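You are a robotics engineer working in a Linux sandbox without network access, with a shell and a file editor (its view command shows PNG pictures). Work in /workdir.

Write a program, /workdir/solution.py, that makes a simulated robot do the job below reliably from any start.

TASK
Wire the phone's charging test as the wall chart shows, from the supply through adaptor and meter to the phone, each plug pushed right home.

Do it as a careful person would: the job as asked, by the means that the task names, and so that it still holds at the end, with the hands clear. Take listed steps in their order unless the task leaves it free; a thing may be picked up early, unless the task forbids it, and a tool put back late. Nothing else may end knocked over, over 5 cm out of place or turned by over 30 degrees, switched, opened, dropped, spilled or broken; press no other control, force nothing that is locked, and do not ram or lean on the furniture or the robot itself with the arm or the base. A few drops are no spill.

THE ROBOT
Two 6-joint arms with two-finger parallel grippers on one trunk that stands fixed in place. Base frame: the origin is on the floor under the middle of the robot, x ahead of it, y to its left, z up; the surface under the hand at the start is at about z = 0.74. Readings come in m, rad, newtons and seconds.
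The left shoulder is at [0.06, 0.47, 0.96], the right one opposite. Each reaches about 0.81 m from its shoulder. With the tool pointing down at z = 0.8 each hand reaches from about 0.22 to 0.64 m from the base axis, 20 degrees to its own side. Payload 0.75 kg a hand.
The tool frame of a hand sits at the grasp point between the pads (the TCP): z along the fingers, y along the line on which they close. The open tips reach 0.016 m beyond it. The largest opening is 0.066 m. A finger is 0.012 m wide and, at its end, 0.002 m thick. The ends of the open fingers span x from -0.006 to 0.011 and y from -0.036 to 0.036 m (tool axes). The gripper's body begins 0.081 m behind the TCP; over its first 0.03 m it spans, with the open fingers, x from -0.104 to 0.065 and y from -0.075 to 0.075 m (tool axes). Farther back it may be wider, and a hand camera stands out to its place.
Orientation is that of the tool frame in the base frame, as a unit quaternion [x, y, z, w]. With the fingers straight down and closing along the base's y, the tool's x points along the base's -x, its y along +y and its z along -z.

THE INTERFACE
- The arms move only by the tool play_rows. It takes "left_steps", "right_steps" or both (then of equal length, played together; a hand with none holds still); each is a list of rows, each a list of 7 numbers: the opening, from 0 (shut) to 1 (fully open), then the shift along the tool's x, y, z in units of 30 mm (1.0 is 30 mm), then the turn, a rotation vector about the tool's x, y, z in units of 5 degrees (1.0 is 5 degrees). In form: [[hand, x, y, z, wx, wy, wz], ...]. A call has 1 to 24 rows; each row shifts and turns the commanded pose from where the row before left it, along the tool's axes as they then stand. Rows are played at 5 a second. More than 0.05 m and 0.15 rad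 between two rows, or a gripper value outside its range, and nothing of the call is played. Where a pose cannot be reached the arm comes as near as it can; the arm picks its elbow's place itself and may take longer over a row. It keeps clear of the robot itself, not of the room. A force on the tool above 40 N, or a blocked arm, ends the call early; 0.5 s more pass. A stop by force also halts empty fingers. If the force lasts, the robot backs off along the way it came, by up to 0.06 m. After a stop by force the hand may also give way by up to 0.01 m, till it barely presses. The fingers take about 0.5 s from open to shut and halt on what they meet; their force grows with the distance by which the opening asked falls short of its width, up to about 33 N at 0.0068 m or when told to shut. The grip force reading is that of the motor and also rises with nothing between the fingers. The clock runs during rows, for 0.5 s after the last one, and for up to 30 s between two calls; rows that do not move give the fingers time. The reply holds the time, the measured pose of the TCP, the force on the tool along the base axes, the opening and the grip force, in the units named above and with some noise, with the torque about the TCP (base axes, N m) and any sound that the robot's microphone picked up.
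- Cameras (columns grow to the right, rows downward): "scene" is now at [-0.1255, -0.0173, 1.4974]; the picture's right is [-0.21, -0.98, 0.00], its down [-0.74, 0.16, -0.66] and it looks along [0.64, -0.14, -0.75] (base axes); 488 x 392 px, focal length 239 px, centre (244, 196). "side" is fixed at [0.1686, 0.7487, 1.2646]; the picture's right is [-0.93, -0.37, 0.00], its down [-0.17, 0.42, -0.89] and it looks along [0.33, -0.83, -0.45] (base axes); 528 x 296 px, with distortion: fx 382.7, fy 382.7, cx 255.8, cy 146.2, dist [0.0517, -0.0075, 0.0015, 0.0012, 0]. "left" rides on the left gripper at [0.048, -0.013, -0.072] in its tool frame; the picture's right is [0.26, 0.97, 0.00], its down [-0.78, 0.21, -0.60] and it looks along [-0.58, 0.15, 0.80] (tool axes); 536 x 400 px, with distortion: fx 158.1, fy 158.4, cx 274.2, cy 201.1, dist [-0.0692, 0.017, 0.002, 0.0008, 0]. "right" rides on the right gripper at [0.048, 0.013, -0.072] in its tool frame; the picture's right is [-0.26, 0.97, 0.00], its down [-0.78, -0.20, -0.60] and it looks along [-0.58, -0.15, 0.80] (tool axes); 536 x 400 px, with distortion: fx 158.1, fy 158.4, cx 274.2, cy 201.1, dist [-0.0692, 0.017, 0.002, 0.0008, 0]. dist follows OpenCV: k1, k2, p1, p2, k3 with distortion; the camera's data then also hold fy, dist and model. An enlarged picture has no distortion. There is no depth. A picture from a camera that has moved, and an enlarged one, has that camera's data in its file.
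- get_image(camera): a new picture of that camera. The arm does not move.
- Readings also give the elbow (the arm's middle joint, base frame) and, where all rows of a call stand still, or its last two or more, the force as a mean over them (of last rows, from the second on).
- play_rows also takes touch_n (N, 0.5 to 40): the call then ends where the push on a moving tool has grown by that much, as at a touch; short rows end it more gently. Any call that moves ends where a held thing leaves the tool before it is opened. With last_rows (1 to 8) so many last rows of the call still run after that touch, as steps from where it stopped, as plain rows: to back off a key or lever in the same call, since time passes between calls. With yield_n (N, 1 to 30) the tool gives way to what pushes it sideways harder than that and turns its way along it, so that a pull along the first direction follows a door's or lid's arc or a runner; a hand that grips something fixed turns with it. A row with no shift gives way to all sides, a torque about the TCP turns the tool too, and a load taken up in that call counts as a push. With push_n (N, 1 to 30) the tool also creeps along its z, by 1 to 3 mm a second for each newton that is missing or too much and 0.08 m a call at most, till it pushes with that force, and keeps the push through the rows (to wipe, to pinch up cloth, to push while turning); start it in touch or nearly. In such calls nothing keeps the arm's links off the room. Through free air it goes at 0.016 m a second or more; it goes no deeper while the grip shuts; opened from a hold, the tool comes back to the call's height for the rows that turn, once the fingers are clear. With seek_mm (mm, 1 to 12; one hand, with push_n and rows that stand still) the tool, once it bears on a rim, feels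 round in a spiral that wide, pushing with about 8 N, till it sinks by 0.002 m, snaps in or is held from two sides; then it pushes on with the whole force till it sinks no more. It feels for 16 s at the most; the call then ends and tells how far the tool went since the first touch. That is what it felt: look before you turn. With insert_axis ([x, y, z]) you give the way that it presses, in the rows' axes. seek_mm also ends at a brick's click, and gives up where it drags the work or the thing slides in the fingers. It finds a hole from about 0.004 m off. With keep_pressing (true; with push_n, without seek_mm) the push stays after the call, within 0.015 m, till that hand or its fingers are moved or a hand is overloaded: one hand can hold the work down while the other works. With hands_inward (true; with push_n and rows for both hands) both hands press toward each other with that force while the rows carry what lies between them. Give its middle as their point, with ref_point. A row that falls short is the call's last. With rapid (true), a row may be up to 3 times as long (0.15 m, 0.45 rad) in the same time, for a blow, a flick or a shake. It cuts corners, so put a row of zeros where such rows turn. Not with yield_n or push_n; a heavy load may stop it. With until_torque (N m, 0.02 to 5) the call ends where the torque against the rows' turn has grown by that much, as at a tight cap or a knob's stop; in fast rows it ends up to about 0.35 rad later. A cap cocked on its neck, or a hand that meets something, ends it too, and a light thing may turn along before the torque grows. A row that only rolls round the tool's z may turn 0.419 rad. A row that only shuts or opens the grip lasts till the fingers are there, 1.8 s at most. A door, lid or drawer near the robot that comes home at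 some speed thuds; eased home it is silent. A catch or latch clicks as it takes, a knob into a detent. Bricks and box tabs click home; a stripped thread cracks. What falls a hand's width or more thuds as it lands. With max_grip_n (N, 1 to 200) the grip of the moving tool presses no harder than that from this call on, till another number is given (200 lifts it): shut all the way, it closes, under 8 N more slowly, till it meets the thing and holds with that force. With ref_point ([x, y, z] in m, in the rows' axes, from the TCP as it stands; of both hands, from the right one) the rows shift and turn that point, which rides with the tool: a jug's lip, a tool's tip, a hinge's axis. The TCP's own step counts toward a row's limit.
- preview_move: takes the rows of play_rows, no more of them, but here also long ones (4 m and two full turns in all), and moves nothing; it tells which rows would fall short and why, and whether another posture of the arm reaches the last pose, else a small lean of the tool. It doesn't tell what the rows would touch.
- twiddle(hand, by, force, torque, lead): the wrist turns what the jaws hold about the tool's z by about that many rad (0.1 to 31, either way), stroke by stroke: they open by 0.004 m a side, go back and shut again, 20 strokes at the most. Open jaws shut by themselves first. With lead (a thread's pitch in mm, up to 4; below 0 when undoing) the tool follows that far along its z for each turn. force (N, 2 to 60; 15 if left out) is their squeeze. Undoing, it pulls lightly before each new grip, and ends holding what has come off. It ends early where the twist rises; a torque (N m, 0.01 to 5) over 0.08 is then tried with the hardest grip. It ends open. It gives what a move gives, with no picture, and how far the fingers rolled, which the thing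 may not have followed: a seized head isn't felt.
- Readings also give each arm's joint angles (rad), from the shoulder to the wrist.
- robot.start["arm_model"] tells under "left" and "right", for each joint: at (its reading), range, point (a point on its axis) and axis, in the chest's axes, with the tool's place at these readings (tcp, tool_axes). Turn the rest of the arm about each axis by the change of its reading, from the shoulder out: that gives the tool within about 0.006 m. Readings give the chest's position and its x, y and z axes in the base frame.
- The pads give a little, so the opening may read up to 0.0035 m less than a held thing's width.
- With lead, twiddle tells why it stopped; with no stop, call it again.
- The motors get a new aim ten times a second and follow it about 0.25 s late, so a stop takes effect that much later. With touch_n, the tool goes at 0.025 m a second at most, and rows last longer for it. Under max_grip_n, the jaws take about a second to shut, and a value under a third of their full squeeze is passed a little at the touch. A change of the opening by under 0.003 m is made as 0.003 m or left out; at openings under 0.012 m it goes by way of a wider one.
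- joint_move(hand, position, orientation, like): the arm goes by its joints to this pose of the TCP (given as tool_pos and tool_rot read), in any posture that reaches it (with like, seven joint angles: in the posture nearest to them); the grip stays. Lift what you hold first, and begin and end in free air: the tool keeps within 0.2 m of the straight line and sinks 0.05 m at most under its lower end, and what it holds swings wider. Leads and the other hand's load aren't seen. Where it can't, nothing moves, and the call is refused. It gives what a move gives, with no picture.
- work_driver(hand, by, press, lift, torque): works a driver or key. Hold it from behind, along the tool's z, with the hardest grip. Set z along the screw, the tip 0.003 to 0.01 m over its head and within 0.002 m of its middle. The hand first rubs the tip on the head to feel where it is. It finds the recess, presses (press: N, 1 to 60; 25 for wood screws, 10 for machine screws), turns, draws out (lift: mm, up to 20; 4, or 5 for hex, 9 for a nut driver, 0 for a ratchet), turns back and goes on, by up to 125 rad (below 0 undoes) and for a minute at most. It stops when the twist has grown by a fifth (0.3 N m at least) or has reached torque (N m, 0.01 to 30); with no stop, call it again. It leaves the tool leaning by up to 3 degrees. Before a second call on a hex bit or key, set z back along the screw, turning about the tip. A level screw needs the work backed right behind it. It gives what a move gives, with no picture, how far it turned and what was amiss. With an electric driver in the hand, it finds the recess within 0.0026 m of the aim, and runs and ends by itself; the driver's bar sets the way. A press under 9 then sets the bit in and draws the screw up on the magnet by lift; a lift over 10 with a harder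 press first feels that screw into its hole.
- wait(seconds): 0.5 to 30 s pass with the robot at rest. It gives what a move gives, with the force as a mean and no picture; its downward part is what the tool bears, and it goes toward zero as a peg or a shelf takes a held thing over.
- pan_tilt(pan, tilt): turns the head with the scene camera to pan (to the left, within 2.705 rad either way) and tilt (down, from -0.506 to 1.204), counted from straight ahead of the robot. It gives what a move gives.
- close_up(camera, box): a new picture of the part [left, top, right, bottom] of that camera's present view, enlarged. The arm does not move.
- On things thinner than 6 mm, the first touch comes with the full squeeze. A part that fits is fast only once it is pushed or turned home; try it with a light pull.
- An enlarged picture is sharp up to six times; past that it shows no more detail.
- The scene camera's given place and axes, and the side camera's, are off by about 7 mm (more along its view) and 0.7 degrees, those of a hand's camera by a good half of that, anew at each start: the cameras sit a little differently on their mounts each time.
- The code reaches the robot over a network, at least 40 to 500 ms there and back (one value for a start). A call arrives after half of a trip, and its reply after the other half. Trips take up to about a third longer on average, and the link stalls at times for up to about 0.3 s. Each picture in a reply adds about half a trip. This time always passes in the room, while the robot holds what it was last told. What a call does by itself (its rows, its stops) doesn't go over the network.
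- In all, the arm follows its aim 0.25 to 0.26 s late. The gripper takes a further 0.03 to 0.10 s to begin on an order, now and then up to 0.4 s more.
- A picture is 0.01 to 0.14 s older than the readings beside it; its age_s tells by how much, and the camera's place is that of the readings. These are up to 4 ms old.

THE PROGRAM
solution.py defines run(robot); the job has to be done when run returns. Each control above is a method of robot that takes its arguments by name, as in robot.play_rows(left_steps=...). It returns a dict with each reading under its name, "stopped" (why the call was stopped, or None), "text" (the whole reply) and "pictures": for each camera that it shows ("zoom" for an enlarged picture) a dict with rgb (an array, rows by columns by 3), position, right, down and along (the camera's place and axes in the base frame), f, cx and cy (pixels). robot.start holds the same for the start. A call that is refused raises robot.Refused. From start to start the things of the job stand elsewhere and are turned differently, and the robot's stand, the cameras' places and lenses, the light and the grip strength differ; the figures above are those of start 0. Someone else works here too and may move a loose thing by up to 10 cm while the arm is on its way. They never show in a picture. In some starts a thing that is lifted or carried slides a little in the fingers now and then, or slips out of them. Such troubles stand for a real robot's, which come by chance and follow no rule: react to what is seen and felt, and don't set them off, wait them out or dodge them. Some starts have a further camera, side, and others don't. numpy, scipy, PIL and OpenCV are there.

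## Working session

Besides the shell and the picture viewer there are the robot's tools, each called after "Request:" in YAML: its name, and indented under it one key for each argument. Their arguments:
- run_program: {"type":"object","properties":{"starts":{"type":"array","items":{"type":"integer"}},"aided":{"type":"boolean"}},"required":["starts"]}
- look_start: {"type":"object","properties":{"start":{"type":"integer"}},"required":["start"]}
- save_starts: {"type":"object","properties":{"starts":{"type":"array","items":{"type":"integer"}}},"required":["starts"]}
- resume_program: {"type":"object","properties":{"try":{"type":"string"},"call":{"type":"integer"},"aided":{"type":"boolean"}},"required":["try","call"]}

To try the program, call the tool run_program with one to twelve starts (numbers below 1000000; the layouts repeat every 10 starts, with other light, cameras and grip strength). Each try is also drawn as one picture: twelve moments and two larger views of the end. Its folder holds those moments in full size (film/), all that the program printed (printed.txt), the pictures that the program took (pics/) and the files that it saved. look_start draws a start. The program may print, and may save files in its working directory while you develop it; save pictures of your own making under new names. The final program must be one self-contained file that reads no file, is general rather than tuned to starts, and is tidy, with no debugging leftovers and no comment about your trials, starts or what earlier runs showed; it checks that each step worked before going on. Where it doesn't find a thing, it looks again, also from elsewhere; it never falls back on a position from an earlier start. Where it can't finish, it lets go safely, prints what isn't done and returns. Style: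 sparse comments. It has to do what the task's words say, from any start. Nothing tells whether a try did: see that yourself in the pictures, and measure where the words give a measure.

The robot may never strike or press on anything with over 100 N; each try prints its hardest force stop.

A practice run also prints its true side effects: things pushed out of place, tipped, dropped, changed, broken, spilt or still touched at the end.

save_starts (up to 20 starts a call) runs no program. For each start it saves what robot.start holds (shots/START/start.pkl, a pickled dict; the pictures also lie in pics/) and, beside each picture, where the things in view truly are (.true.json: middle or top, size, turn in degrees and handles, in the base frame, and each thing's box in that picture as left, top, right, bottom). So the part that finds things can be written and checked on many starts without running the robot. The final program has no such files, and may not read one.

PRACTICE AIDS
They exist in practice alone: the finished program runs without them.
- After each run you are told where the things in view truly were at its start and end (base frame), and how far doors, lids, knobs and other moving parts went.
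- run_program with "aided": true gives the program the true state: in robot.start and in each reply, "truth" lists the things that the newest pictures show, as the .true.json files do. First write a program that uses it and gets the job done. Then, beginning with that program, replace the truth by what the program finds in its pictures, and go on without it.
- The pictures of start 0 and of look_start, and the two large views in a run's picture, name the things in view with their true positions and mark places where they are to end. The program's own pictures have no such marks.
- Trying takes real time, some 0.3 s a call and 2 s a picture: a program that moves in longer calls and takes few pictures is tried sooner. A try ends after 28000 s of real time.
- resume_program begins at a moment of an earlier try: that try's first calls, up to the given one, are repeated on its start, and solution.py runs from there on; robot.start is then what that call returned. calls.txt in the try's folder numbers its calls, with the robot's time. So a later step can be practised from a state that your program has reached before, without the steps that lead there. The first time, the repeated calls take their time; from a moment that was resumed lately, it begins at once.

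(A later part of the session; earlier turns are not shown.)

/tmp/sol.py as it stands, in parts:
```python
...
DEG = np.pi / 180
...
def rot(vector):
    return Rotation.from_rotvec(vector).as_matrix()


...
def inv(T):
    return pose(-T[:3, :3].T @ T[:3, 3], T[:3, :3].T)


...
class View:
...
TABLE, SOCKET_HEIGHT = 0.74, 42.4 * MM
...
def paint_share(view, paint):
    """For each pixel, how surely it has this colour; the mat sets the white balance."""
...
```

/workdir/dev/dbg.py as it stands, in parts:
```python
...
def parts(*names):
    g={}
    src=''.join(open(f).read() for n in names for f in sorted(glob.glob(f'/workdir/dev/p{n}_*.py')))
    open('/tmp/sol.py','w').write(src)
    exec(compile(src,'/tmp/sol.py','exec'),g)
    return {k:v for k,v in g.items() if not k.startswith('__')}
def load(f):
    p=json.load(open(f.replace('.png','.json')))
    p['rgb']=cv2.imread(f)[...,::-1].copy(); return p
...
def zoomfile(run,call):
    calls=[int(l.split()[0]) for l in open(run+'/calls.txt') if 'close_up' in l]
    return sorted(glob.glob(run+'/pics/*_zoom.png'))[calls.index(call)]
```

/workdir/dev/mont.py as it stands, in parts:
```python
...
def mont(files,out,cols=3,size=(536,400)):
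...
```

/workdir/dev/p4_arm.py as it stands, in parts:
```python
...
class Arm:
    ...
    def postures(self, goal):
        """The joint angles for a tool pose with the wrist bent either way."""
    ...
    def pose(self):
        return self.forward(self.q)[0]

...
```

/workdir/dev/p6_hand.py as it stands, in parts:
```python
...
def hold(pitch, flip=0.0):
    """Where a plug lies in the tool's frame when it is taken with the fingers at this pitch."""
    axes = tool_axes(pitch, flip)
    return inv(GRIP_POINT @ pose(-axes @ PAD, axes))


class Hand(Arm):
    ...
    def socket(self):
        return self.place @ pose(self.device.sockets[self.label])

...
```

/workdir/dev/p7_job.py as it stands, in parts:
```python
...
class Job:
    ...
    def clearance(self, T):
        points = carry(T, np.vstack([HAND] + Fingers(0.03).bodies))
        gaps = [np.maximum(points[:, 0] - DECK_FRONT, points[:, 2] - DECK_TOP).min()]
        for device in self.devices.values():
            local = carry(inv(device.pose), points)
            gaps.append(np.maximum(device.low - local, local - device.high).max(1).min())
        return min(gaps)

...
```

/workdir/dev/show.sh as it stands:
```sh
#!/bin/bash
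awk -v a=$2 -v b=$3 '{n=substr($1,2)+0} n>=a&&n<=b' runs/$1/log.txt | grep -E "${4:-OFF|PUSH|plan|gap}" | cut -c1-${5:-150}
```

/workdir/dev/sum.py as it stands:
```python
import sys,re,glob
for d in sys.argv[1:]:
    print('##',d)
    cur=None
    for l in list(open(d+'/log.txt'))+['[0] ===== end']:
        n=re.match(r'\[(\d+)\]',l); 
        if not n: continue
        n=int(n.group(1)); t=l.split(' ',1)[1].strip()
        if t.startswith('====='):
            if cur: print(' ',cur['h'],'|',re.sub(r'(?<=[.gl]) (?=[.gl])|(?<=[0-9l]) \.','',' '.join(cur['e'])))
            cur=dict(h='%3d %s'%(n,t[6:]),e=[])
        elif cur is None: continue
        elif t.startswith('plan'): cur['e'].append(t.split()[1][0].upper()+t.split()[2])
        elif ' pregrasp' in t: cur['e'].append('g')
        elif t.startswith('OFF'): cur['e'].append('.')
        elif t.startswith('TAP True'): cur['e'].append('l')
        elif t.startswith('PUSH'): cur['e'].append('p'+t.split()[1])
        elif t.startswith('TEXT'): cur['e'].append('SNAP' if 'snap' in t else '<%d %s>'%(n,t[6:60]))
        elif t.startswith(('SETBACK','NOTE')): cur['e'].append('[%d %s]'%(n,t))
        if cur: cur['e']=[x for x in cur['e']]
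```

```bash
cd /workdir; python3 dev/sum.py runs/016*; dev/show.sh 016_start10 60 110 'OFF|PUSH|plan|gap|device|held|TAP' 170
```

```text
## runs/016_start10
   16 black test supply - | L40 gg....l. p7 p10 p13 SNAP p16
   56 black test adaptor - | L40 g....l.l.l.l. p7l.l. p7 p10 p13l. [107 SETBACK the plug has turned in the fingers] [110 SETBACK the black test plug is not found]
  110 red test supply + | L35 gg....l. p7 p10 SNAP p13
  148 red test adaptor + | L40 gg....l. p7 p10 p13 SNAP p16
  188 white wide adaptor OUT | R40 g....l.l. p7 p10 SNAP p13
  226 white narrow meter IN | R40 g....l.l.l.l.l.l.l.l.l.l. p7 p10 SNAP p13
  280 green wide meter OUT | R40 gg....l.l. p7 SNAP p10
  318 green narrow phone IN | R40 gg....l.l.l. p7 p10 SNAP p13
## runs/016_start12
   16 black test supply - | L50 g....l. p7 p10 p13 SNAP p16
   54 black test adaptor - | L40 g....l. p7 p10 p13 SNAP p16
   92 red test supply + | L45 g....l. p7 p10 p13 p16 p19 SNAP p21
  133 red test adaptor + | L50 g....l. p7 p10 p13 p16 SNAP p19
  174 white wide adaptor OUT | L40 g....l.l.l.l.l.l.l.l.l.l.l.l.l.l. [229 SETBACK the plug has turned in the fingers] L40 g....l.l.l.l.l. [266 SETBACK the plug has turned in the fingers]
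  266 white narrow meter IN | L40 g....l.l.l.l. p7 p10l. p7 p10l.l.l. [319 SETBACK the plug has turned in the fingers] L40 g....l.l.l.l.l.l.l.l. p7 p10l.l. [371 SETBACK the plug has turned in the fingers]
  371 green wide meter OUT | R40 g....l.l. p7 p10 SNAP p13
  409 green narrow phone IN | R40 g. [431 SETBACK the phone is not seen from the hand] R40 g....l.l.l.l. p7 SNAP p10
## runs/016_start13
   16 black test supply - | [19 SETBACK no way to take the plug] [22 SETBACK no way to take the plug]
   22 black test adaptor - | [25 SETBACK no way to take the plug] [28 SETBACK no way to take the plug]
   28 red test supply + | L40 g....l. p7 p10 SNAP p13
   64 red test adaptor + | L40 gg....l. p7 p10 SNAP p13
  102 white wide adaptor OUT | L45 g [118 SETBACK the fingers did not close on the plug] L50 gg....l.l.l. p7 p10 SNAP p13
  160 white narrow meter IN | R35 g....l.l.l.l. p7 p10 SNAP p13
  202 green wide meter OUT | R40 g....l. p7 p10 SNAP p13
  238 green narrow phone IN | R40 gg....l. p7 p10 SNAP p13
## runs/016_start14
   16 black test supply - | L45 g....l. p7 p10 SNAP p13
   52 black test adaptor - | L40 g....l. p7 p10 p13 p16 p19 p21 p23 p25 p27 <97 heard: pop)> l. p7 p10 p13 SNAP p16
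  111 red test supply + | L50 gg....l. p7 p10 p13 SNAP p16
  151 red test adaptor + | L40 gg....l. p7 p10 SNAP p13
  189 white wide adaptor OUT | L40 g....l.l.l.l.l.l.l.l.l.l. [236 SETBACK the plug has turned in the fingers] L40 g....l.l.l. p7 p10 SNAP p13
  276 white narrow meter IN | R40 g....l. p7 p10l.l.l. p7 p10 SNAP p13
  323 green wide meter OUT | R40 g....l. p7 SNAP p10
  357 green narrow phone IN | R40 g....l. p7 p10l. p7 SNAP p10
[68] gap 9.7 [-5.9 9.9 10.4]
[70] #35 held (0.587 88) [-1.97 1.11 -2.38] [1.3 10.0 1.6]
[72] #36 held (0.667 104) [2.53 0.69 -0.21] [1.75 -3.18 0.26]
[72] #37 device (0.801 230) [-1.3 4.8 1.0] [0.90 -1.69 2.55] (0 0) []
[72] OFF [-34.0 -1.4 70.8] [0.89 -1.61 -2.34] [-0.5 -2.7 -5.9]
[75] #38 held (0.554 109) [-2.46 -0.26 0.47] [1.03 2.15 -0.62]
[75] #39 device (0.723 59) [-2.8 -8.4 -0.1] [-0.40 0.60 -0.98] (0.315 6) []
[75] OFF [-18.7 8.2 -1.3] [1.72 1.90 0.30] [-5.8 8.2 3.3]
[76] TAP False
[77] #40 held (0.597 113) [-2.95 -0.03 0.67] [1.9 -5.3 0.2]
[77] #41 device (0.773 82) [-0.071 0.399 -0.423] [-0.070 0.097 -0.152] (0.522 7) []
[77] OFF [-6.5 -1.3 2.2] [2.0 -5.3 0.3] [-6.1 8.5 3.8]
[78] TAP False
[79] #42 held (0.681 112) [-0.190 -0.055 -0.005] [1.3 5.2 -0.0]
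[79] #43 device (0.814 84) [-0.21 1.98 -1.79] [0.193 0.173 -0.080] (0.594 7) []
[79] OFF [-3.8 -1.9 1.0] [1.1 4.9 -0.0] [-6.4 7.7 4.0]
[80] TAP True
[81] #44 held (0.629 113) [-0.775 -0.042 0.116] [0.88 -0.99 -0.01]
[81] #45 device (0.765 61) [0.16 -1.90 -0.16] [-0.157 -0.060 0.094] (0.794 10) []
[81] OFF [11.4 9.8 2.8] [0.99 -1.20 0.87] [-5.1 6.1 3.2]
[82] TAP True
[83] #46 held (0.647 111) [0.548 -0.062 -0.120] [0.41 1.35 -0.09]
[83] #47 device (0.764 64) [0.04 1.16 -0.79] [0.027 -0.111 0.012] (0.654 8) []
[83] OFF [12.9 6.5 0.0] [0.66 1.49 0.67] [-6.1 7.0 1.3]
[84] TAP True
[85] #48 held (0.632 110) [0.113 0.034 -0.001] [0.032 -0.578 0.078]
[85] #49 device (0.747 66) [0.11 -1.91 1.90] [-0.125 -0.086 -0.055] (0.234 4) []
[85] OFF [11.5 4.2 0.3] [-0.196 -0.621 0.548] [-4.3 5.6 3.5]
[86] TAP True
[87] #50 held (0.663 112) [0.232 0.000 -0.022] [0.006 -0.357 0.058]
[87] #51 device (0.773 74) [0.18 0.97 -0.30] [-0.048 -0.040 -0.008] (0.498 6) []
[87] OFF [11.7 1.1 0.0] [-0.111 -0.100 0.545] [-5.5 7.7 2.7]
[88] PUSH 7
[89] #52 held (0.675 109) [0.064 -0.075 -0.153] [-0.135 0.763 0.039]
[89] #53 device (0.782 62) [-0.21 -0.17 -1.60] [0.053 -0.082 -0.035] (0.592 7) []
[89] OFF [17.1 4.4 -0.1] [0.11 0.86 0.50] [-13.1 11.0 3.9]
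[91] TAP True
[92] #54 held (0.621 113) [-4.1 -0.0 0.7] [-0.59 -1.39 0.11]
[92] #55 device (0.765 73) [0.04 0.39 1.06] [-0.045 -0.033 -0.050] (0.497 6) []
[92] OFF [7.9 2.9 -0.0] [-0.36 -1.03 0.33] [-4.3 6.5 2.8]
[93] TAP True
[94] #56 held (0.684 114) [-0.118 0.021 0.006] [-0.091 0.713 0.008]
[94] #57 device (0.771 70) [0.186 0.375 -0.007] [0.047 -0.063 -0.054] (0.474 6) []
[94] OFF [11.5 1.5 -1.5] [0.20 0.83 0.03] [-3.4 6.3 1.6]
[95] PUSH 7
[96] #58 held (0.707 106) [1.76 -0.16 -0.52] [-1.37 -0.10 0.03]
[96] #59 device (0.766 67) [-0.29 -1.07 -0.07] [-0.033 -0.036 -0.058] (0.298 5) []
[96] OFF [15.2 0.7 -1.2] [-1.28 0.30 -0.04] [-13.0 8.9 3.8]
[97] PUSH 10
[98] #60 held (0.678 114) [-0.544 0.133 0.092] [-0.3 -7.1 0.7]
[98] #61 device (0.771 74) [-0.216 -0.373 -0.442] [-0.080 0.018 -0.033] (0.269 5) []
[98] OFF [15.1 0.8 0.6] [-0.2 -6.7 0.5] [-17.7 10.6 3.1]
[99] PUSH 13
[100] #62 held (0.677 107) [0.83 0.07 -0.51] [-1.2 -5.0 0.9]
[100] #63 device (0.738 83) [-1.01 2.75 -2.42] [0.250 0.271 -0.119] (0.293 10) []
[100] OFF [15.8 -2.4 -3.1] [-0.1 -5.1 0.7] [-20.8 7.5 2.6]
[102] TAP True
[103] #64 held (0.688 120) [-5.3 -0.1 2.8] [-0.4 -11.3 -0.1]
[103] #65 device (0.853 85) [-1.2 3.7 -2.0] [0.129 0.389 -0.079] (0 1) []
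[103] OFF [9.0 -1.7 9.9] [-0.2 -11.7 0.3] [-6.3 7.5 2.1]
```

```bash
cd /workdir/runs/016_start10; python3 /workdir/dev/mont.py /tmp/m.png 3 s035_held.jpg s037_device.jpg s038_held.jpg s041_device.jpg s045_device.jpg s051_device.jpg; ls | head -30; cat /workdir/dev/mont.py
```

```text
calls.txt
film
film.png
log.txt
moves.pkl
pics
printed.txt
s001_adaptor.jpg
s002_meter.jpg
s003_supply.jpg
s004_phone.jpg
s005_fingers.jpg
s006_fingers.jpg
s007_spot.jpg
s008_spot.jpg
s009_hover.jpg
s010_pregrasp.jpg
s011_pregrasp.jpg
s012_held.jpg
s013_held.jpg
s014_device.jpg
s015_held.jpg
s016_device.jpg
s017_held.jpg
s018_device.jpg
s019_held.jpg
s020_device.jpg
s021_held.jpg
s022_device.jpg
s023_held.jpg
import sys,cv2,numpy as np
def mont(files,out,cols=3,size=(536,400)):
    ims=[]
    for f in files:
        im=cv2.imread(f) if isinstance(f,str) else f
        k=min(size[0]/im.shape[1],size[1]/im.shape[0])
        im=cv2.resize(im,None,fx=k,fy=k,interpolation=cv2.INTER_AREA if k<1 else cv2.INTER_CUBIC)
        c=np.zeros((size[1],size[0],3),np.uint8); c[:im.shape[0],:im.shape[1]]=im[:size[1],:size[0]]
        if isinstance(f,str): cv2.putText(c,f.split('/')[-1][:-4],(3,14),0,0.5,(0,255,255),1)
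        ims.append(c)
    while len(ims)%cols: ims.append(ims[0]*0)
    cv2.imwrite(out,np.vstack([np.hstack(ims[i:i+cols]) for i in range(0,len(ims),cols)]))
if __name__=='__main__':
    mont(sys.argv[3:],sys.argv[1],int(sys.argv[2]))
```

View /tmp/m.png

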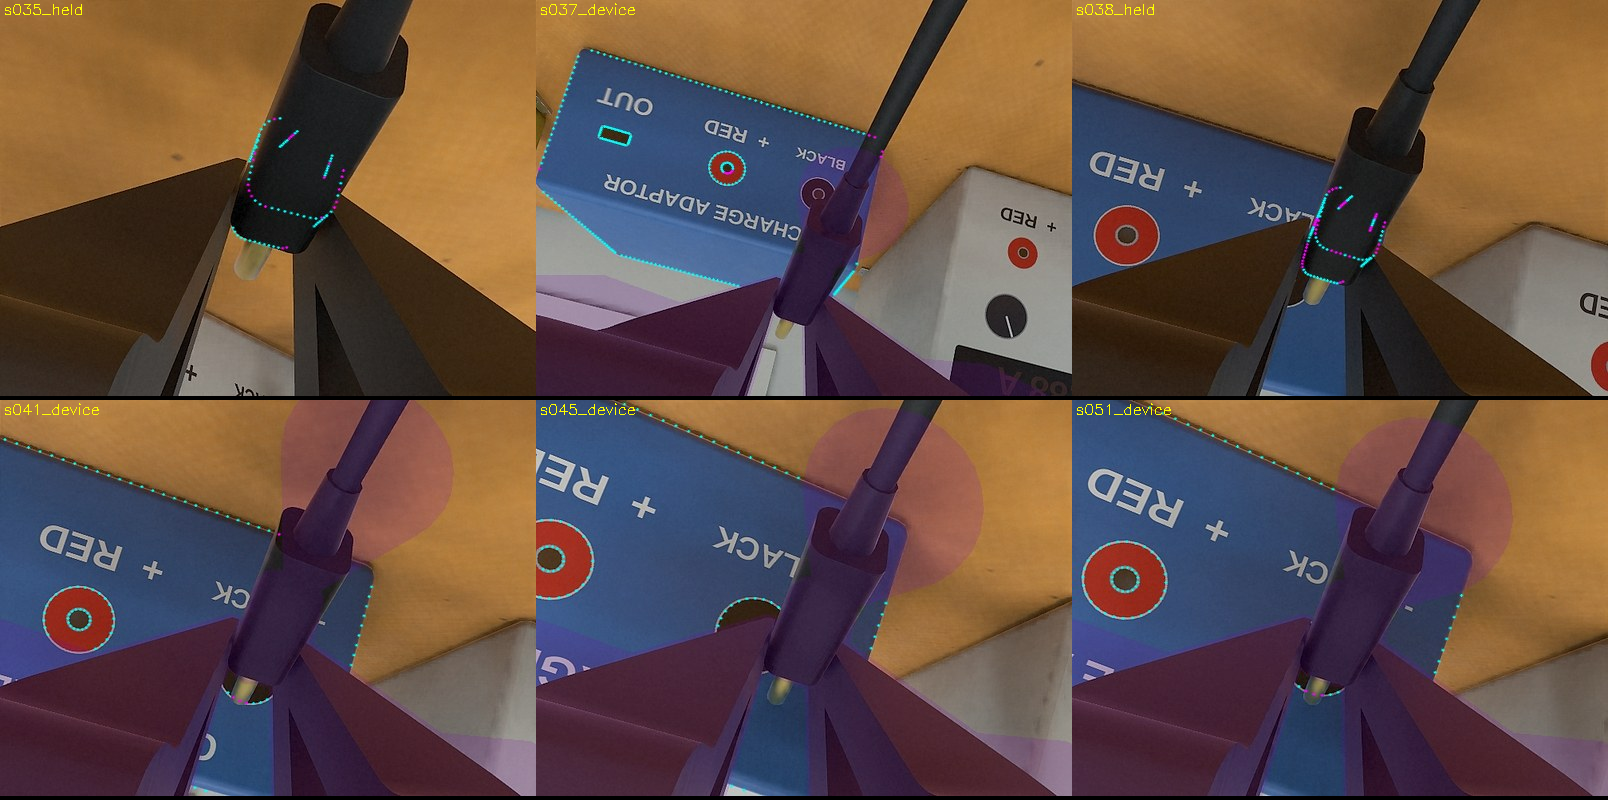

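```bash
cd /workdir/runs/016_start10; ls s0{2,3}*; /workdir/dev/show.sh 016_start10 56 70 '.' 200;  python3 /workdir/dev/mont.py /tmp/m.png 3 s032*.jpg s033*.jpg s034*.jpg s011*.jpg s012*.jpg s036*.jpg
```

```text
s020_device.jpg
s021_held.jpg
s022_device.jpg
s023_held.jpg
s024_device.jpg
s025_held.jpg
s026_device.jpg
s027_held.jpg
s028_device.jpg
s029_held.jpg
s030_device.jpg
s031_spot.jpg
s032_spot.jpg
s033_hover.jpg
s034_pregrasp.jpg
s035_held.jpg
s036_held.jpg
s037_device.jpg
s038_held.jpg
s039_device.jpgawk: fatal: cannot open file `runs/016_start10/log.txt' for reading: No such file or directory
```

View /tmp/m.png

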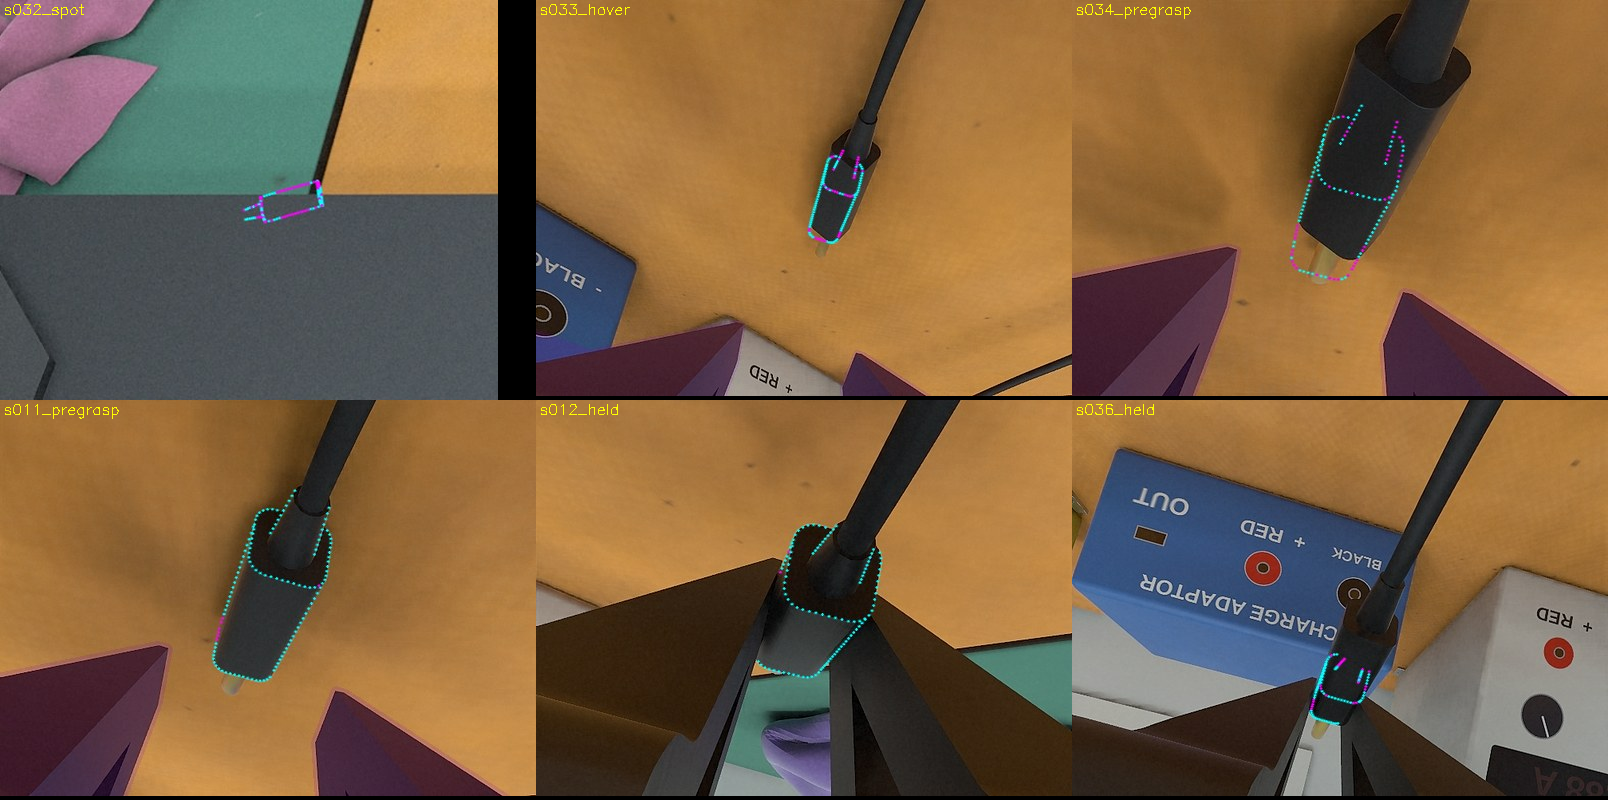

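```bash
cd /workdir; for r in runs/015* runs/016*; do echo $r; grep -E "=====|hover|pregrasp|gap" -A0 $r/log.txt | grep -v '^--' | awk '/=====/{printf "\n  %s %s:", $3,$4} /hover|pregrasp/{printf " %s%s", substr($3,1,1),$4} /gap/{printf " gap%s",$3}'; echo; done; grep -h held runs/016*/log.txt | awk '{print substr($4,2,3)}' | sort | uniq -c
```

```text
runs/015_start11

  black test: h(0.935 p(0.898 gap9.9
  black test: h(0.919 p(0.866 gap9.9
  red test: h(0.895 p(0.908 gap9.9
  red test: h(0.743 p(0.778 p(0.858 gap9.9
  white wide: h(0.956 p(0.939 gap15.9
  white narrow: h(0.949 p(0.895 p(0.895 gap11.4
  green wide: h(0.927 p(0.913 p(0.869 gap15.9
  green narrow: h(0.894 p(0.87 p(0.865 gap11.2
runs/015_start12

  black test: h(0.873 p(0.892 gap9.9
  black test: h(0.886 p(0.871 gap9.9
  red test: h(0.856 p(0.902 gap9.9
  red test: h(0.83 p(0.891 gap10.9
  white wide: h(0.934 p(0.906 gap16
  white narrow: h(0.945 p(0.882 gap11.5 h(0.932 p(0.882 gap11.5
  green wide: h(0.964 p(0.943 gap16
  green narrow: h(0.879 p(0.897 gap11.5
runs/016_start10

  black test: h(0.772 p(0.732 p(0.891 gap10.1
  black test: h(0.653 p(0.551 gap9.7
  red test: h(0.937 p(0.877 p(0.834 gap10.1
  red test: h(0.655 p(0.609 p(0.587 gap9.7
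  white wide: h(0.946 p(0.917 gap15.8
  white narrow: h(0.939 p(0.886 gap11.5
  green wide: h(0.943 p(0.902 p(0.896 gap15.8
  green narrow: h(0.913 p(0.865 p(0.871 gap11.5
runs/016_start12

  black test: h(0.869 p(0.892 gap9.9
  black test: h(0.821 p(0.869 gap9.9
  red test: h(0.828 p(0.908 gap9.9
  red test: h(0.625 p(0.581 gap9.9
  white wide: h(0.953 p(0.892 gap16 h(0.944 p(0.901 gap16
  white narrow: h(0.932 p(0.88 gap11.5 h(0.943 p(0.873 gap11.5
  green wide: h(0.96 p(0.931 gap16
  green narrow: h(0.894 p(0.894 gap11.5 h(0.885 p(0.922 gap11.5
runs/016_start13

  black test:
  black test:
  red test: h(0.927 p(0.912 gap9.7
  red test: h(0.923 p(0.908 p(0.904 gap9.7
  white wide: h(0.851 p(0.679 gap0 h(0.93 p(0.915 p(0.931 gap15.8
  white narrow: h(0.935 p(0.914 gap11.5
  green wide: h(0.938 p(0.843 gap16
  green narrow: h(0.925 p(0.881 p(0.843 gap11.5
runs/016_start14

  black test: h(0.86 p(0.883 gap9.8
  black test: h(0.884 p(0.849 gap9.8
  red test: h(0.827 p(0.867 p(0.883 gap9.8
  red test: h(0.926 p(0.92 p(0.922 gap9.8
  white wide: h(0.932 p(0.945 gap15.7 h(0.943 p(0.933 gap15.7
  white narrow: h(0.95 p(0.918 gap11.5
  green wide: h(0.926 p(0.904 gap15.7
  green narrow: h(0.927 p(0.898 gap11.5
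      3 0.5
     12 0.6
     31 0.7
    302 0.8
     41 0.9
```

```bash
cd /workdir; f(){ grep -E "hover|pregrasp" runs/$1/log.txt | awk -v r=$1 '{s=substr($4,2)+0; if(s<0.8){printf "runs/%s/s%03d_%s.jpg ", r, substr($2,2), $3}}'; }; L="$(f 016_start12) $(f 016_start13) $(f 015_start11) $(f 016_start10)"; echo $L; python3 dev/mont.py /tmp/m.png 4 $(echo $L | tr ' ' '\n' | grep -v 's03[34]' | head -12); python3 -c "
import cv2;im=cv2.imread('/tmp/m.png');cv2.imwrite('/tmp/m.png',cv2.resize(im,None,fx=.75,fy=.75,interpolation=cv2.INTER_AREA))"
```

```text
runs/016_start12/s082_hover.jpg runs/016_start12/s083_pregrasp.jpg runs/016_start13/s061_pregrasp.jpg runs/015_start11/s101_hover.jpg runs/015_start11/s102_pregrasp.jpg runs/016_start10/s009_hover.jpg runs/016_start10/s010_pregrasp.jpg runs/016_start10/s033_hover.jpg runs/016_start10/s034_pregrasp.jpg runs/016_start10/s092_hover.jpg runs/016_start10/s093_pregrasp.jpg runs/016_start10/s094_pregrasp.jpg
```

View /tmp/m.png

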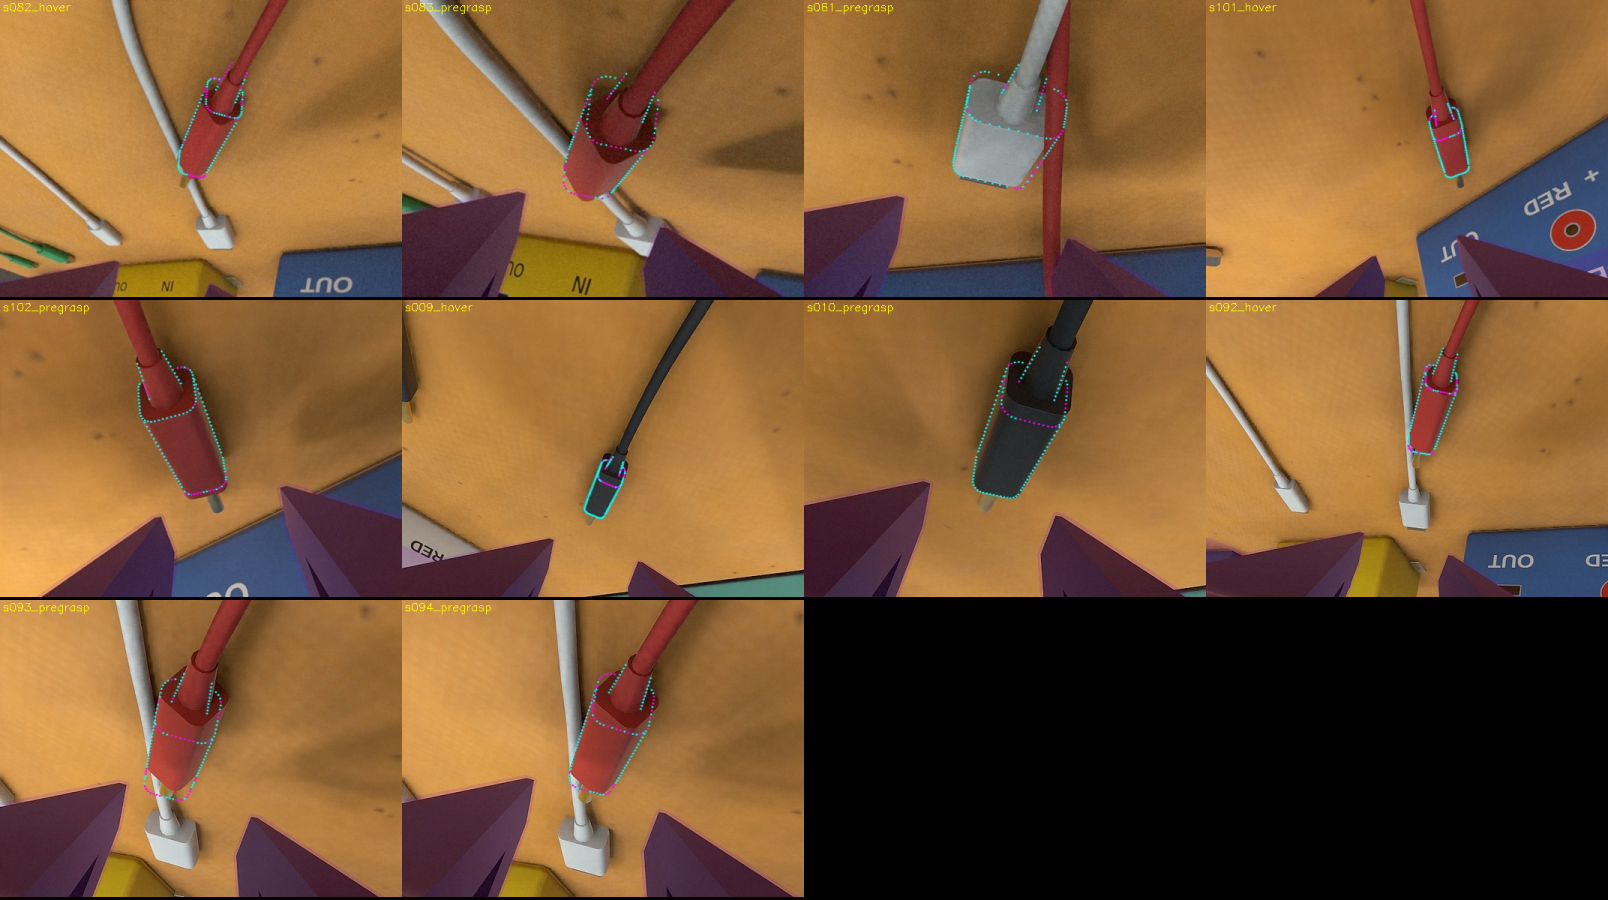

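```bash
cd /workdir; dev/show.sh 016_start12 186 229 'OFF|PUSH|plan' 120; dev/show.sh 016_start12 266 319 'OFF|PUSH|plan' 120; dev/show.sh 016_start12 335 371 'OFF|PUSH|plan' 120
```

```text
[190] OFF [-36.9 6.4 76.5] [-0.35 1.22 0.57] [6.2 -8.3 -5.7]
[193] OFF [-19.7 -3.0 -2.6] [0.48 -2.15 -0.35] [-6.6 7.6 4.5]
[195] OFF [-4.3 0.9 0.1] [-0.125 0.472 -0.005] [-7.2 7.4 3.9]
[197] OFF [-3.24 -0.02 -0.78] [-0.160 0.160 0.177] [-7.4 6.9 4.8]
[199] OFF [-0.00 -0.91 0.36] [-0.138 -0.461 -0.045] [-19.5 12.4 8.0]
[201] OFF [-0.56 -1.19 0.50] [-0.124 0.190 0.060] [-15.8 8.3 6.8]
[203] OFF [-0.22 -0.95 -1.03] [-0.132 -0.438 0.007] [-10.1 1.4 7.1]
[205] OFF [-0.54 -1.19 0.52] [-0.04 -0.93 0.17] [-13.3 4.7 6.9]
[207] OFF [1.04 0.37 0.65] [0.238 -0.639 0.087] [-7.7 2.2 2.6]
[209] OFF [-0.05 0.84 -0.88] [0.376 0.067 -0.111] [-7.8 1.3 2.5]
[211] OFF [0.97 0.35 0.69] [0.05 -1.03 0.01] [-9.3 6.0 2.7]
[213] OFF [0.99 0.13 0.67] [0.068 -0.033 -0.239] [-7.6 2.2 1.9]
[215] OFF [1.37 -0.11 0.56] [-0.042 -0.104 -0.174] [-14.3 8.7 3.9]
[217] OFF [0.580 -0.192 0.700] [0.10 -2.91 0.04] [-6.2 1.2 0.2]
[219] OFF [0.392 -0.295 0.652] [0.09 -1.50 -0.05] [-8.9 4.8 1.5]
[221] OFF [-0.40 -0.76 -0.84] [0.149 0.487 0.234] [-11.1 5.2 3.6]
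[223] OFF [-0.186 -0.795 0.633] [0.10 -2.06 -0.26] [-12.8 7.4 2.9]
[225] OFF [0.438 -0.166 0.618] [-0.01 -2.65 -0.20] [-8.8 3.5 2.1]
[269] plan left 40 [0.98 0.91 1.32 -0.87 0.49 1.36] [0.94 1.03 0.92 -0.69 0.89 1.34]
[282] OFF [-39.6 -0.1 71.7] [-0.34 2.21 1.24] [-1.1 1.1 -5.2]
[285] OFF [-18.6 -1.0 0.4] [0.21 -1.37 -0.06] [-7.7 13.0 3.6]
[287] OFF [-5.3 0.4 -0.6] [0.060 0.733 0.102] [-8.6 13.6 3.6]
[289] OFF [-2.57 -0.23 0.10] [-0.025 0.235 0.022] [-9.2 13.9 3.4]
[291] OFF [1.28 -1.02 0.36] [0.108 -0.481 -0.525] [-10.5 6.6 2.5]
[293] OFF [1.09 -1.10 0.16] [0.04 -2.47 -0.23] [-11.7 10.5 1.8]
[295] OFF [0.84 -1.25 0.33] [0.002 -0.566 -0.356] [-5.6 1.4 2.9]
[297] OFF [0.81 -0.49 0.21] [-0.01 -0.93 0.15] [-13.3 12.7 2.4]
[298] PUSH 7
[299] OFF [1.65 -0.64 0.55] [0.481 -0.718 -0.244] [-21.4 15.4 3.7]
[300] PUSH 10
[301] OFF [2.76 -0.46 0.38] [0.479 -0.350 -0.331] [-21.4 13.9 6.5]
[304] OFF [0.91 0.04 0.27] [-0.025 -0.417 0.119] [-11.4 9.2 2.8]
[305] PUSH 7
[306] OFF [2.05 -0.63 0.54] [0.226 -0.617 -0.298] [-22.6 19.1 6.0]
[307] PUSH 10
[308] OFF [2.83 -0.51 0.45] [0.63 -1.36 -0.43] [-23.7 17.7 6.4]
[311] OFF [0.96 0.27 0.33] [0.19 -2.28 -0.02] [-17.7 16.1 3.4]
[313] OFF [0.658 0.336 0.473] [-0.63 -2.18 0.11] [-2.1 -4.0 1.9]
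[315] OFF [-0.37 0.36 -1.45] [-0.33 -1.03 -0.00] [-7.1 2.2 4.4]
[335] OFF [-41.2 0.1 72.2] [0.01 1.19 -0.27] [8.5 -15.5 -4.5]
[338] OFF [-19.5 -0.0 0.5] [-0.13 -1.16 0.44] [-8.3 12.9 3.6]
[340] OFF [-3.32 -0.62 0.23] [0.011 0.208 -0.491] [-9.0 12.6 4.2]
[342] OFF [-4.0 0.3 -0.5] [0.011 -0.094 0.191] [-8.7 11.2 3.3]
[344] OFF [0.85 0.26 0.44] [0.184 0.518 -0.447] [-12.6 11.3 2.8]
[346] OFF [0.41 -0.04 -2.19] [0.221 0.328 0.018] [-15.1 13.9 2.5]
[348] OFF [0.87 -0.23 0.49] [-0.09 -1.68 -0.16] [-11.6 8.7 2.9]
[350] OFF [1.25 -0.34 0.40] [-0.141 -0.277 -0.336] [-9.1 5.3 2.8]
[352] OFF [0.57 1.97 -1.39] [0.217 0.255 0.464] [-15.4 14.3 1.6]
[354] OFF [0.88 -1.19 0.42] [0.13 -1.13 -0.15] [-13.6 10.3 4.3]
[356] OFF [1.02 0.65 0.40] [-0.22 -1.13 0.23] [-13.6 13.5 2.7]
[358] OFF [0.617 0.109 0.262] [-0.12 -2.97 -0.16] [-11.7 10.2 2.8]
[359] PUSH 7
[360] OFF [1.84 -0.69 0.73] [0.24 -1.15 -0.60] [-21.9 18.7 6.2]
[361] PUSH 10
[362] OFF [2.58 -0.60 0.64] [0.28 -1.16 -0.50] [-27.4 20.0 5.5]
[365] OFF [0.298 -0.300 0.639] [-0.6 -4.0 -0.1] [-10.1 7.9 2.0]
[367] OFF [0.40 0.08 0.91] [-0.33 -1.89 -0.57] [-16.9 15.9 2.1]
```

```bash
cd /workdir; dev/show.sh 016_start13 0 22 '.' 200 | head -14; cat > /tmp/a.py <<'E'
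import sys; sys.path.insert(0,'/workdir/dev')
from dbg import *
globals().update(parts(1,2,3,4,5,6,7,9))
st=pickle.load(open('/workdir/shots/13/start.pkl','rb'))
class R: start=st
job=Job(R)
print(job.hands[0].limits.T)
import json
tr=json.load(open(glob.glob('/workdir/shots/13/pics/*scene.true.json')[0]))
for t in (tr if isinstance(tr,list) else tr.get('things',tr)): print(str(t)[:230])
E
python3 /tmp/a.py
```

```text
[5] #1 adaptor (0.687 324) [0.506 0.090 0.745] [0.523 0.095 0.740] []
[6] #2 meter (0.569 312) [0.506 -0.105 0.741] [0.506 -0.104 0.740] []
[7] #3 supply (0.607 445) [0.505 0.280 0.742] [0.506 0.280 0.740] []
[8] #4 phone (0.66 174) [0.506 -0.269 0.740] [0.506 -0.268 0.740] [-0.001 -0.002 -0.000]
[11] #5 fingers (0.816 129) [-0.14 0.47 -2.04 -0.16 0.07 -0.07]
[15] #6 fingers (0.859 140) [-0.524 0.219 -0.674 0.063 -0.525 -0.105]
[16] ===== black test supply -
[17] rough ((0.84 [0.361 0.171]) (0.84 [0.320 0.241]) (0.7 [0.344 0.512]) (0.7 [0.312 0.591]))
[18] #7 spot (0.942 129) 1.06 (0.94) test [0.359 0.167 0.745] 30.5
[19] #8 spot (0.963 129) 1.03 (0.96) test [0.318 0.237 0.745] 30.8
[19] SETBACK no way to take the plug
[20] rough ((0.85 [0.361 0.171]) (0.84 [0.320 0.241]) (0.7 [0.312 0.591]) (0.7 [0.344 0.512]))
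[21] #9 spot (0.947 129) 1.05 (0.95) test [0.359 0.167 0.745] 30.5
[22] #10 spot (0.972 129) 1.04 (0.97) test [0.318 0.237 0.745] 30.8
[[-3.05 -1.82  0.03 -3.05 -1.83 -3.05]
 [ 3.05  1.22  3.11  3.05  2.2   3.05]]
{'name': 'black lead', 'centre': [0.251, 0.127, 0.743], 'corners': [[0.189, 0.131, 0.741], [0.221, 0.069, 0.742], [0.345, 0.137, 0.745], [0.304, 0.205, 0.745]], 'top_z': 0.746, 'box': [173, 217, 208, 245]}
{'name': 'black test plug', 'centre': [0.329, 0.22, 0.745], 'size': [0.011, 0.011, 0.044], 'yaw': -59.0, 'tilt': 90, 'foot_top_z': [0.74, 0.751]}
{'name': 'black test plug', 'centre': [0.37, 0.152, 0.745], 'size': [0.011, 0.011, 0.044], 'yaw': -59.0, 'tilt': 90, 'foot_top_z': [0.74, 0.751]}
{'name': 'red lead', 'centre': [0.341, 0.048, 0.744], 'corners': [[0.278, 0.058, 0.746], [0.292, 0.003, 0.745], [0.435, 0.032, 0.746], [0.415, 0.109, 0.745]], 'top_z': 0.747, 'box': [196, 197, 224, 229]}
{'name': 'red test plug', 'centre': [0.443, 0.117, 0.745], 'size': [0.011, 0.011, 0.044], 'yaw': -75.0, 'tilt': 90, 'foot_top_z': [0.74, 0.751]}
{'name': 'red test plug', 'centre': [0.463, 0.039, 0.745], 'size': [0.011, 0.011, 0.044], 'yaw': -75.0, 'tilt': 90, 'foot_top_z': [0.74, 0.751]}
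{'name': 'white lead', 'centre': [0.27, -0.028, 0.743], 'corners': [[0.205, -0.043, 0.742], [0.343, -0.092, 0.744], [0.366, -0.016, 0.746], [0.229, 0.023, 0.742]], 'top_z': 0.747, 'box': [218, 208, 244, 240]}
{'name': 'white wide plug', 'centre': [0.388, -0.023, 0.745], 'size': [0.017, 0.009, 0.033], 'yaw': -107.0, 'tilt': 87, 'foot_top_z': [0.74, 0.75]}
{'name': 'white narrow plug', 'centre': [0.364, -0.099, 0.744], 'size': [0.013, 0.008, 0.03], 'yaw': -108.0, 'tilt': 90, 'foot_top_z': [0.74, 0.748]}
{'name': 'green lead', 'centre': [0.365, -0.314, 0.742], 'corners': [[0.306, -0.286, 0.742], [0.311, -0.353, 0.742], [0.457, -0.348, 0.744], [0.45, -0.268, 0.744]], 'top_z': 0.745, 'box': [277, 185, 305, 214]}
{'name': 'green wide plug', 'centre': [0.473, -0.266, 0.744], 'size': [0.017, 0.009, 0.033], 'yaw': -86.0, 'tilt': 90, 'foot_top_z': [0.74, 0.749]}
{'name': 'green narrow plug', 'centre': [0.479, -0.346, 0.744], 'size': [0.013, 0.008, 0.03], 'yaw': -86.0, 'tilt': 90, 'foot_top_z': [0.74, 0.748]}
```

```bash
cd /workdir; cat > /tmp/a.py <<'E'
import sys; sys.path.insert(0,'/workdir/dev')
from dbg import *
globals().update(parts(1,2,3,4,5,6,7,9))
st=pickle.load(open('/workdir/shots/13/start.pkl','rb'))
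class R: start=st
job=Job(R)
for n,y in (('adaptor',.09),('meter',-.105),('supply',.28),('phone',-.269)): job.devices[n].pose=pose((.506,y,TABLE))
lying=pose((.318,.237,.745),rot(31*DEG*Z)); socket=job.socket('supply','-')
arm=job.hands[0]
for pitch in (50,40,30,25,20,15,10,0):
    held=hold(pitch*DEG); grasp,home=lying@inv(held),socket@inv(held)
    print(pitch,round(job.clearance(grasp),3),round(job.clearance(home),3),[q.round(2) for q in arm.postures(grasp)],[q.round(2) for q in arm.postures(home)])
E
python3 /tmp/a.py; python3 - <<'E'
import json,glob
tr=json.load(open(glob.glob('/workdir/shots/13/pics/*scene.true.json')[0]))
for t in (tr if isinstance(tr,list) else tr.get('things',tr)):
    if 'plug' not in t['name'] and 'lead' not in t['name']: print(str(t)[:200])
E
```

```text
50 -0.027 0.007 [array([ 1.24,  0.64,  2.11, -1.09,  1.01,  2.69]), array([ 1.24,  0.64,  2.11,  2.05, -1.01, -0.45])] [array([ 0.54,  0.49,  2.22, -2.26,  0.54,  2.71]), array([ 0.54,  0.49,  2.22,  0.88, -0.54, -0.43])]
40 -0.02 0.007 [array([ 1.17,  0.55,  2.15, -1.  ,  0.85,  2.55]), array([ 1.17,  0.55,  2.15,  2.14, -0.85, -0.59])] [array([ 0.5 ,  0.45,  2.14, -1.8 ,  0.32,  2.21]), array([ 0.5 ,  0.45,  2.14,  1.34, -0.32, -0.93])]
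30 -0.006 0.006 [array([ 1.07,  0.48,  2.17, -0.86,  0.72,  2.34]), array([ 1.07,  0.48,  2.17,  2.28, -0.72, -0.8 ])] [array([ 0.46,  0.44,  2.03, -0.86,  0.3 ,  1.25]), array([ 0.46,  0.44,  2.03,  2.28, -0.3 , -1.89])]
25 0.004 0.001 [array([ 1.02,  0.46,  2.17, -0.76,  0.66,  2.21]), array([ 1.02,  0.46,  2.17,  2.38, -0.66, -0.93])] [array([ 0.44,  0.45,  1.96, -0.52,  0.37,  0.89]), array([ 0.44,  0.45,  1.96,  2.62, -0.37, -2.25])]
20 0.012 -0.001 [array([ 0.97,  0.44,  2.17, -0.64,  0.61,  2.05]), array([ 0.97,  0.43,  2.17,  2.5 , -0.61, -1.09])] [array([ 0.42,  0.47,  1.89, -0.31,  0.48,  0.68]), array([ 0.42,  0.47,  1.89,  2.83, -0.48, -2.46])]
15 0.018 -0.007 [array([ 0.92,  0.42,  2.17, -0.49,  0.58,  1.87]), array([ 0.92,  0.42,  2.17,  2.65, -0.58, -1.27])] [array([ 0.41,  0.5 ,  1.81, -0.18,  0.59,  0.55]), array([ 0.41,  0.5 ,  1.82,  2.96, -0.59, -2.6 ])]
10 0.024 -0.01 [array([ 0.86,  0.42,  2.16, -0.32,  0.56,  1.68]), array([ 0.86,  0.42,  2.16,  2.82, -0.56, -1.46])] [array([ 0.39,  0.53,  1.73, -0.1 ,  0.71,  0.46])]
0 0.037 -0.016 [array([0.75, 0.42, 2.12, 0.  , 0.59, 1.29])] [array([0.36, 0.62, 1.56, 0.  , 0.96, 0.36])]
```

```bash
cd /workdir; cat > dev/t6.py <<'E'
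import sys,re; sys.path.insert(0,'/workdir/dev')
from dbg import *
globals().update(parts(1,2,3,4,5,6,7,9))
def cases(runs,kinds=('hover','pregrasp')):
    out=[]
    for run in runs:
        for l in open(run+'/log.txt'):
            t=l.split()
            if len(t)<3: continue
            if t[1]=='=====': col,kind=t[2],t[3]
            if t[1]=='plan': side,pitch=t[2],float(t[3])
            if t[2] in kinds and t[1][0]=='#' and t[3]!='None':
                out.append(dict(run=run,call=int(t[0][1:-1]),col=col,kind=kind,side=side,pitch=pitch,what=t[2],sup=float(t[3][1:])))
    return out
if __name__=='__main__':
    cs=cases(sorted(glob.glob('/workdir/runs/01[56]*')))
    pick=[c for c in cs if c['sup']<0.8 and c['what']=='pregrasp']+[c for c in cs if c['what']=='pregrasp' and c['col'] in('white','green')][::7]
    ims=[]
    for c in pick[:16]:
        v=View(load(zoomfile(c['run'],c['call'])))
        s=paint_share(v,c['col'])
        im=v.rgb[...,::-1].copy(); im[...,0]=255*s
        ims.append(im)
    mont(ims,'/tmp/m.png',4,(360,270))
E
python3 dev/t6.py
```

```text
(no output)
```

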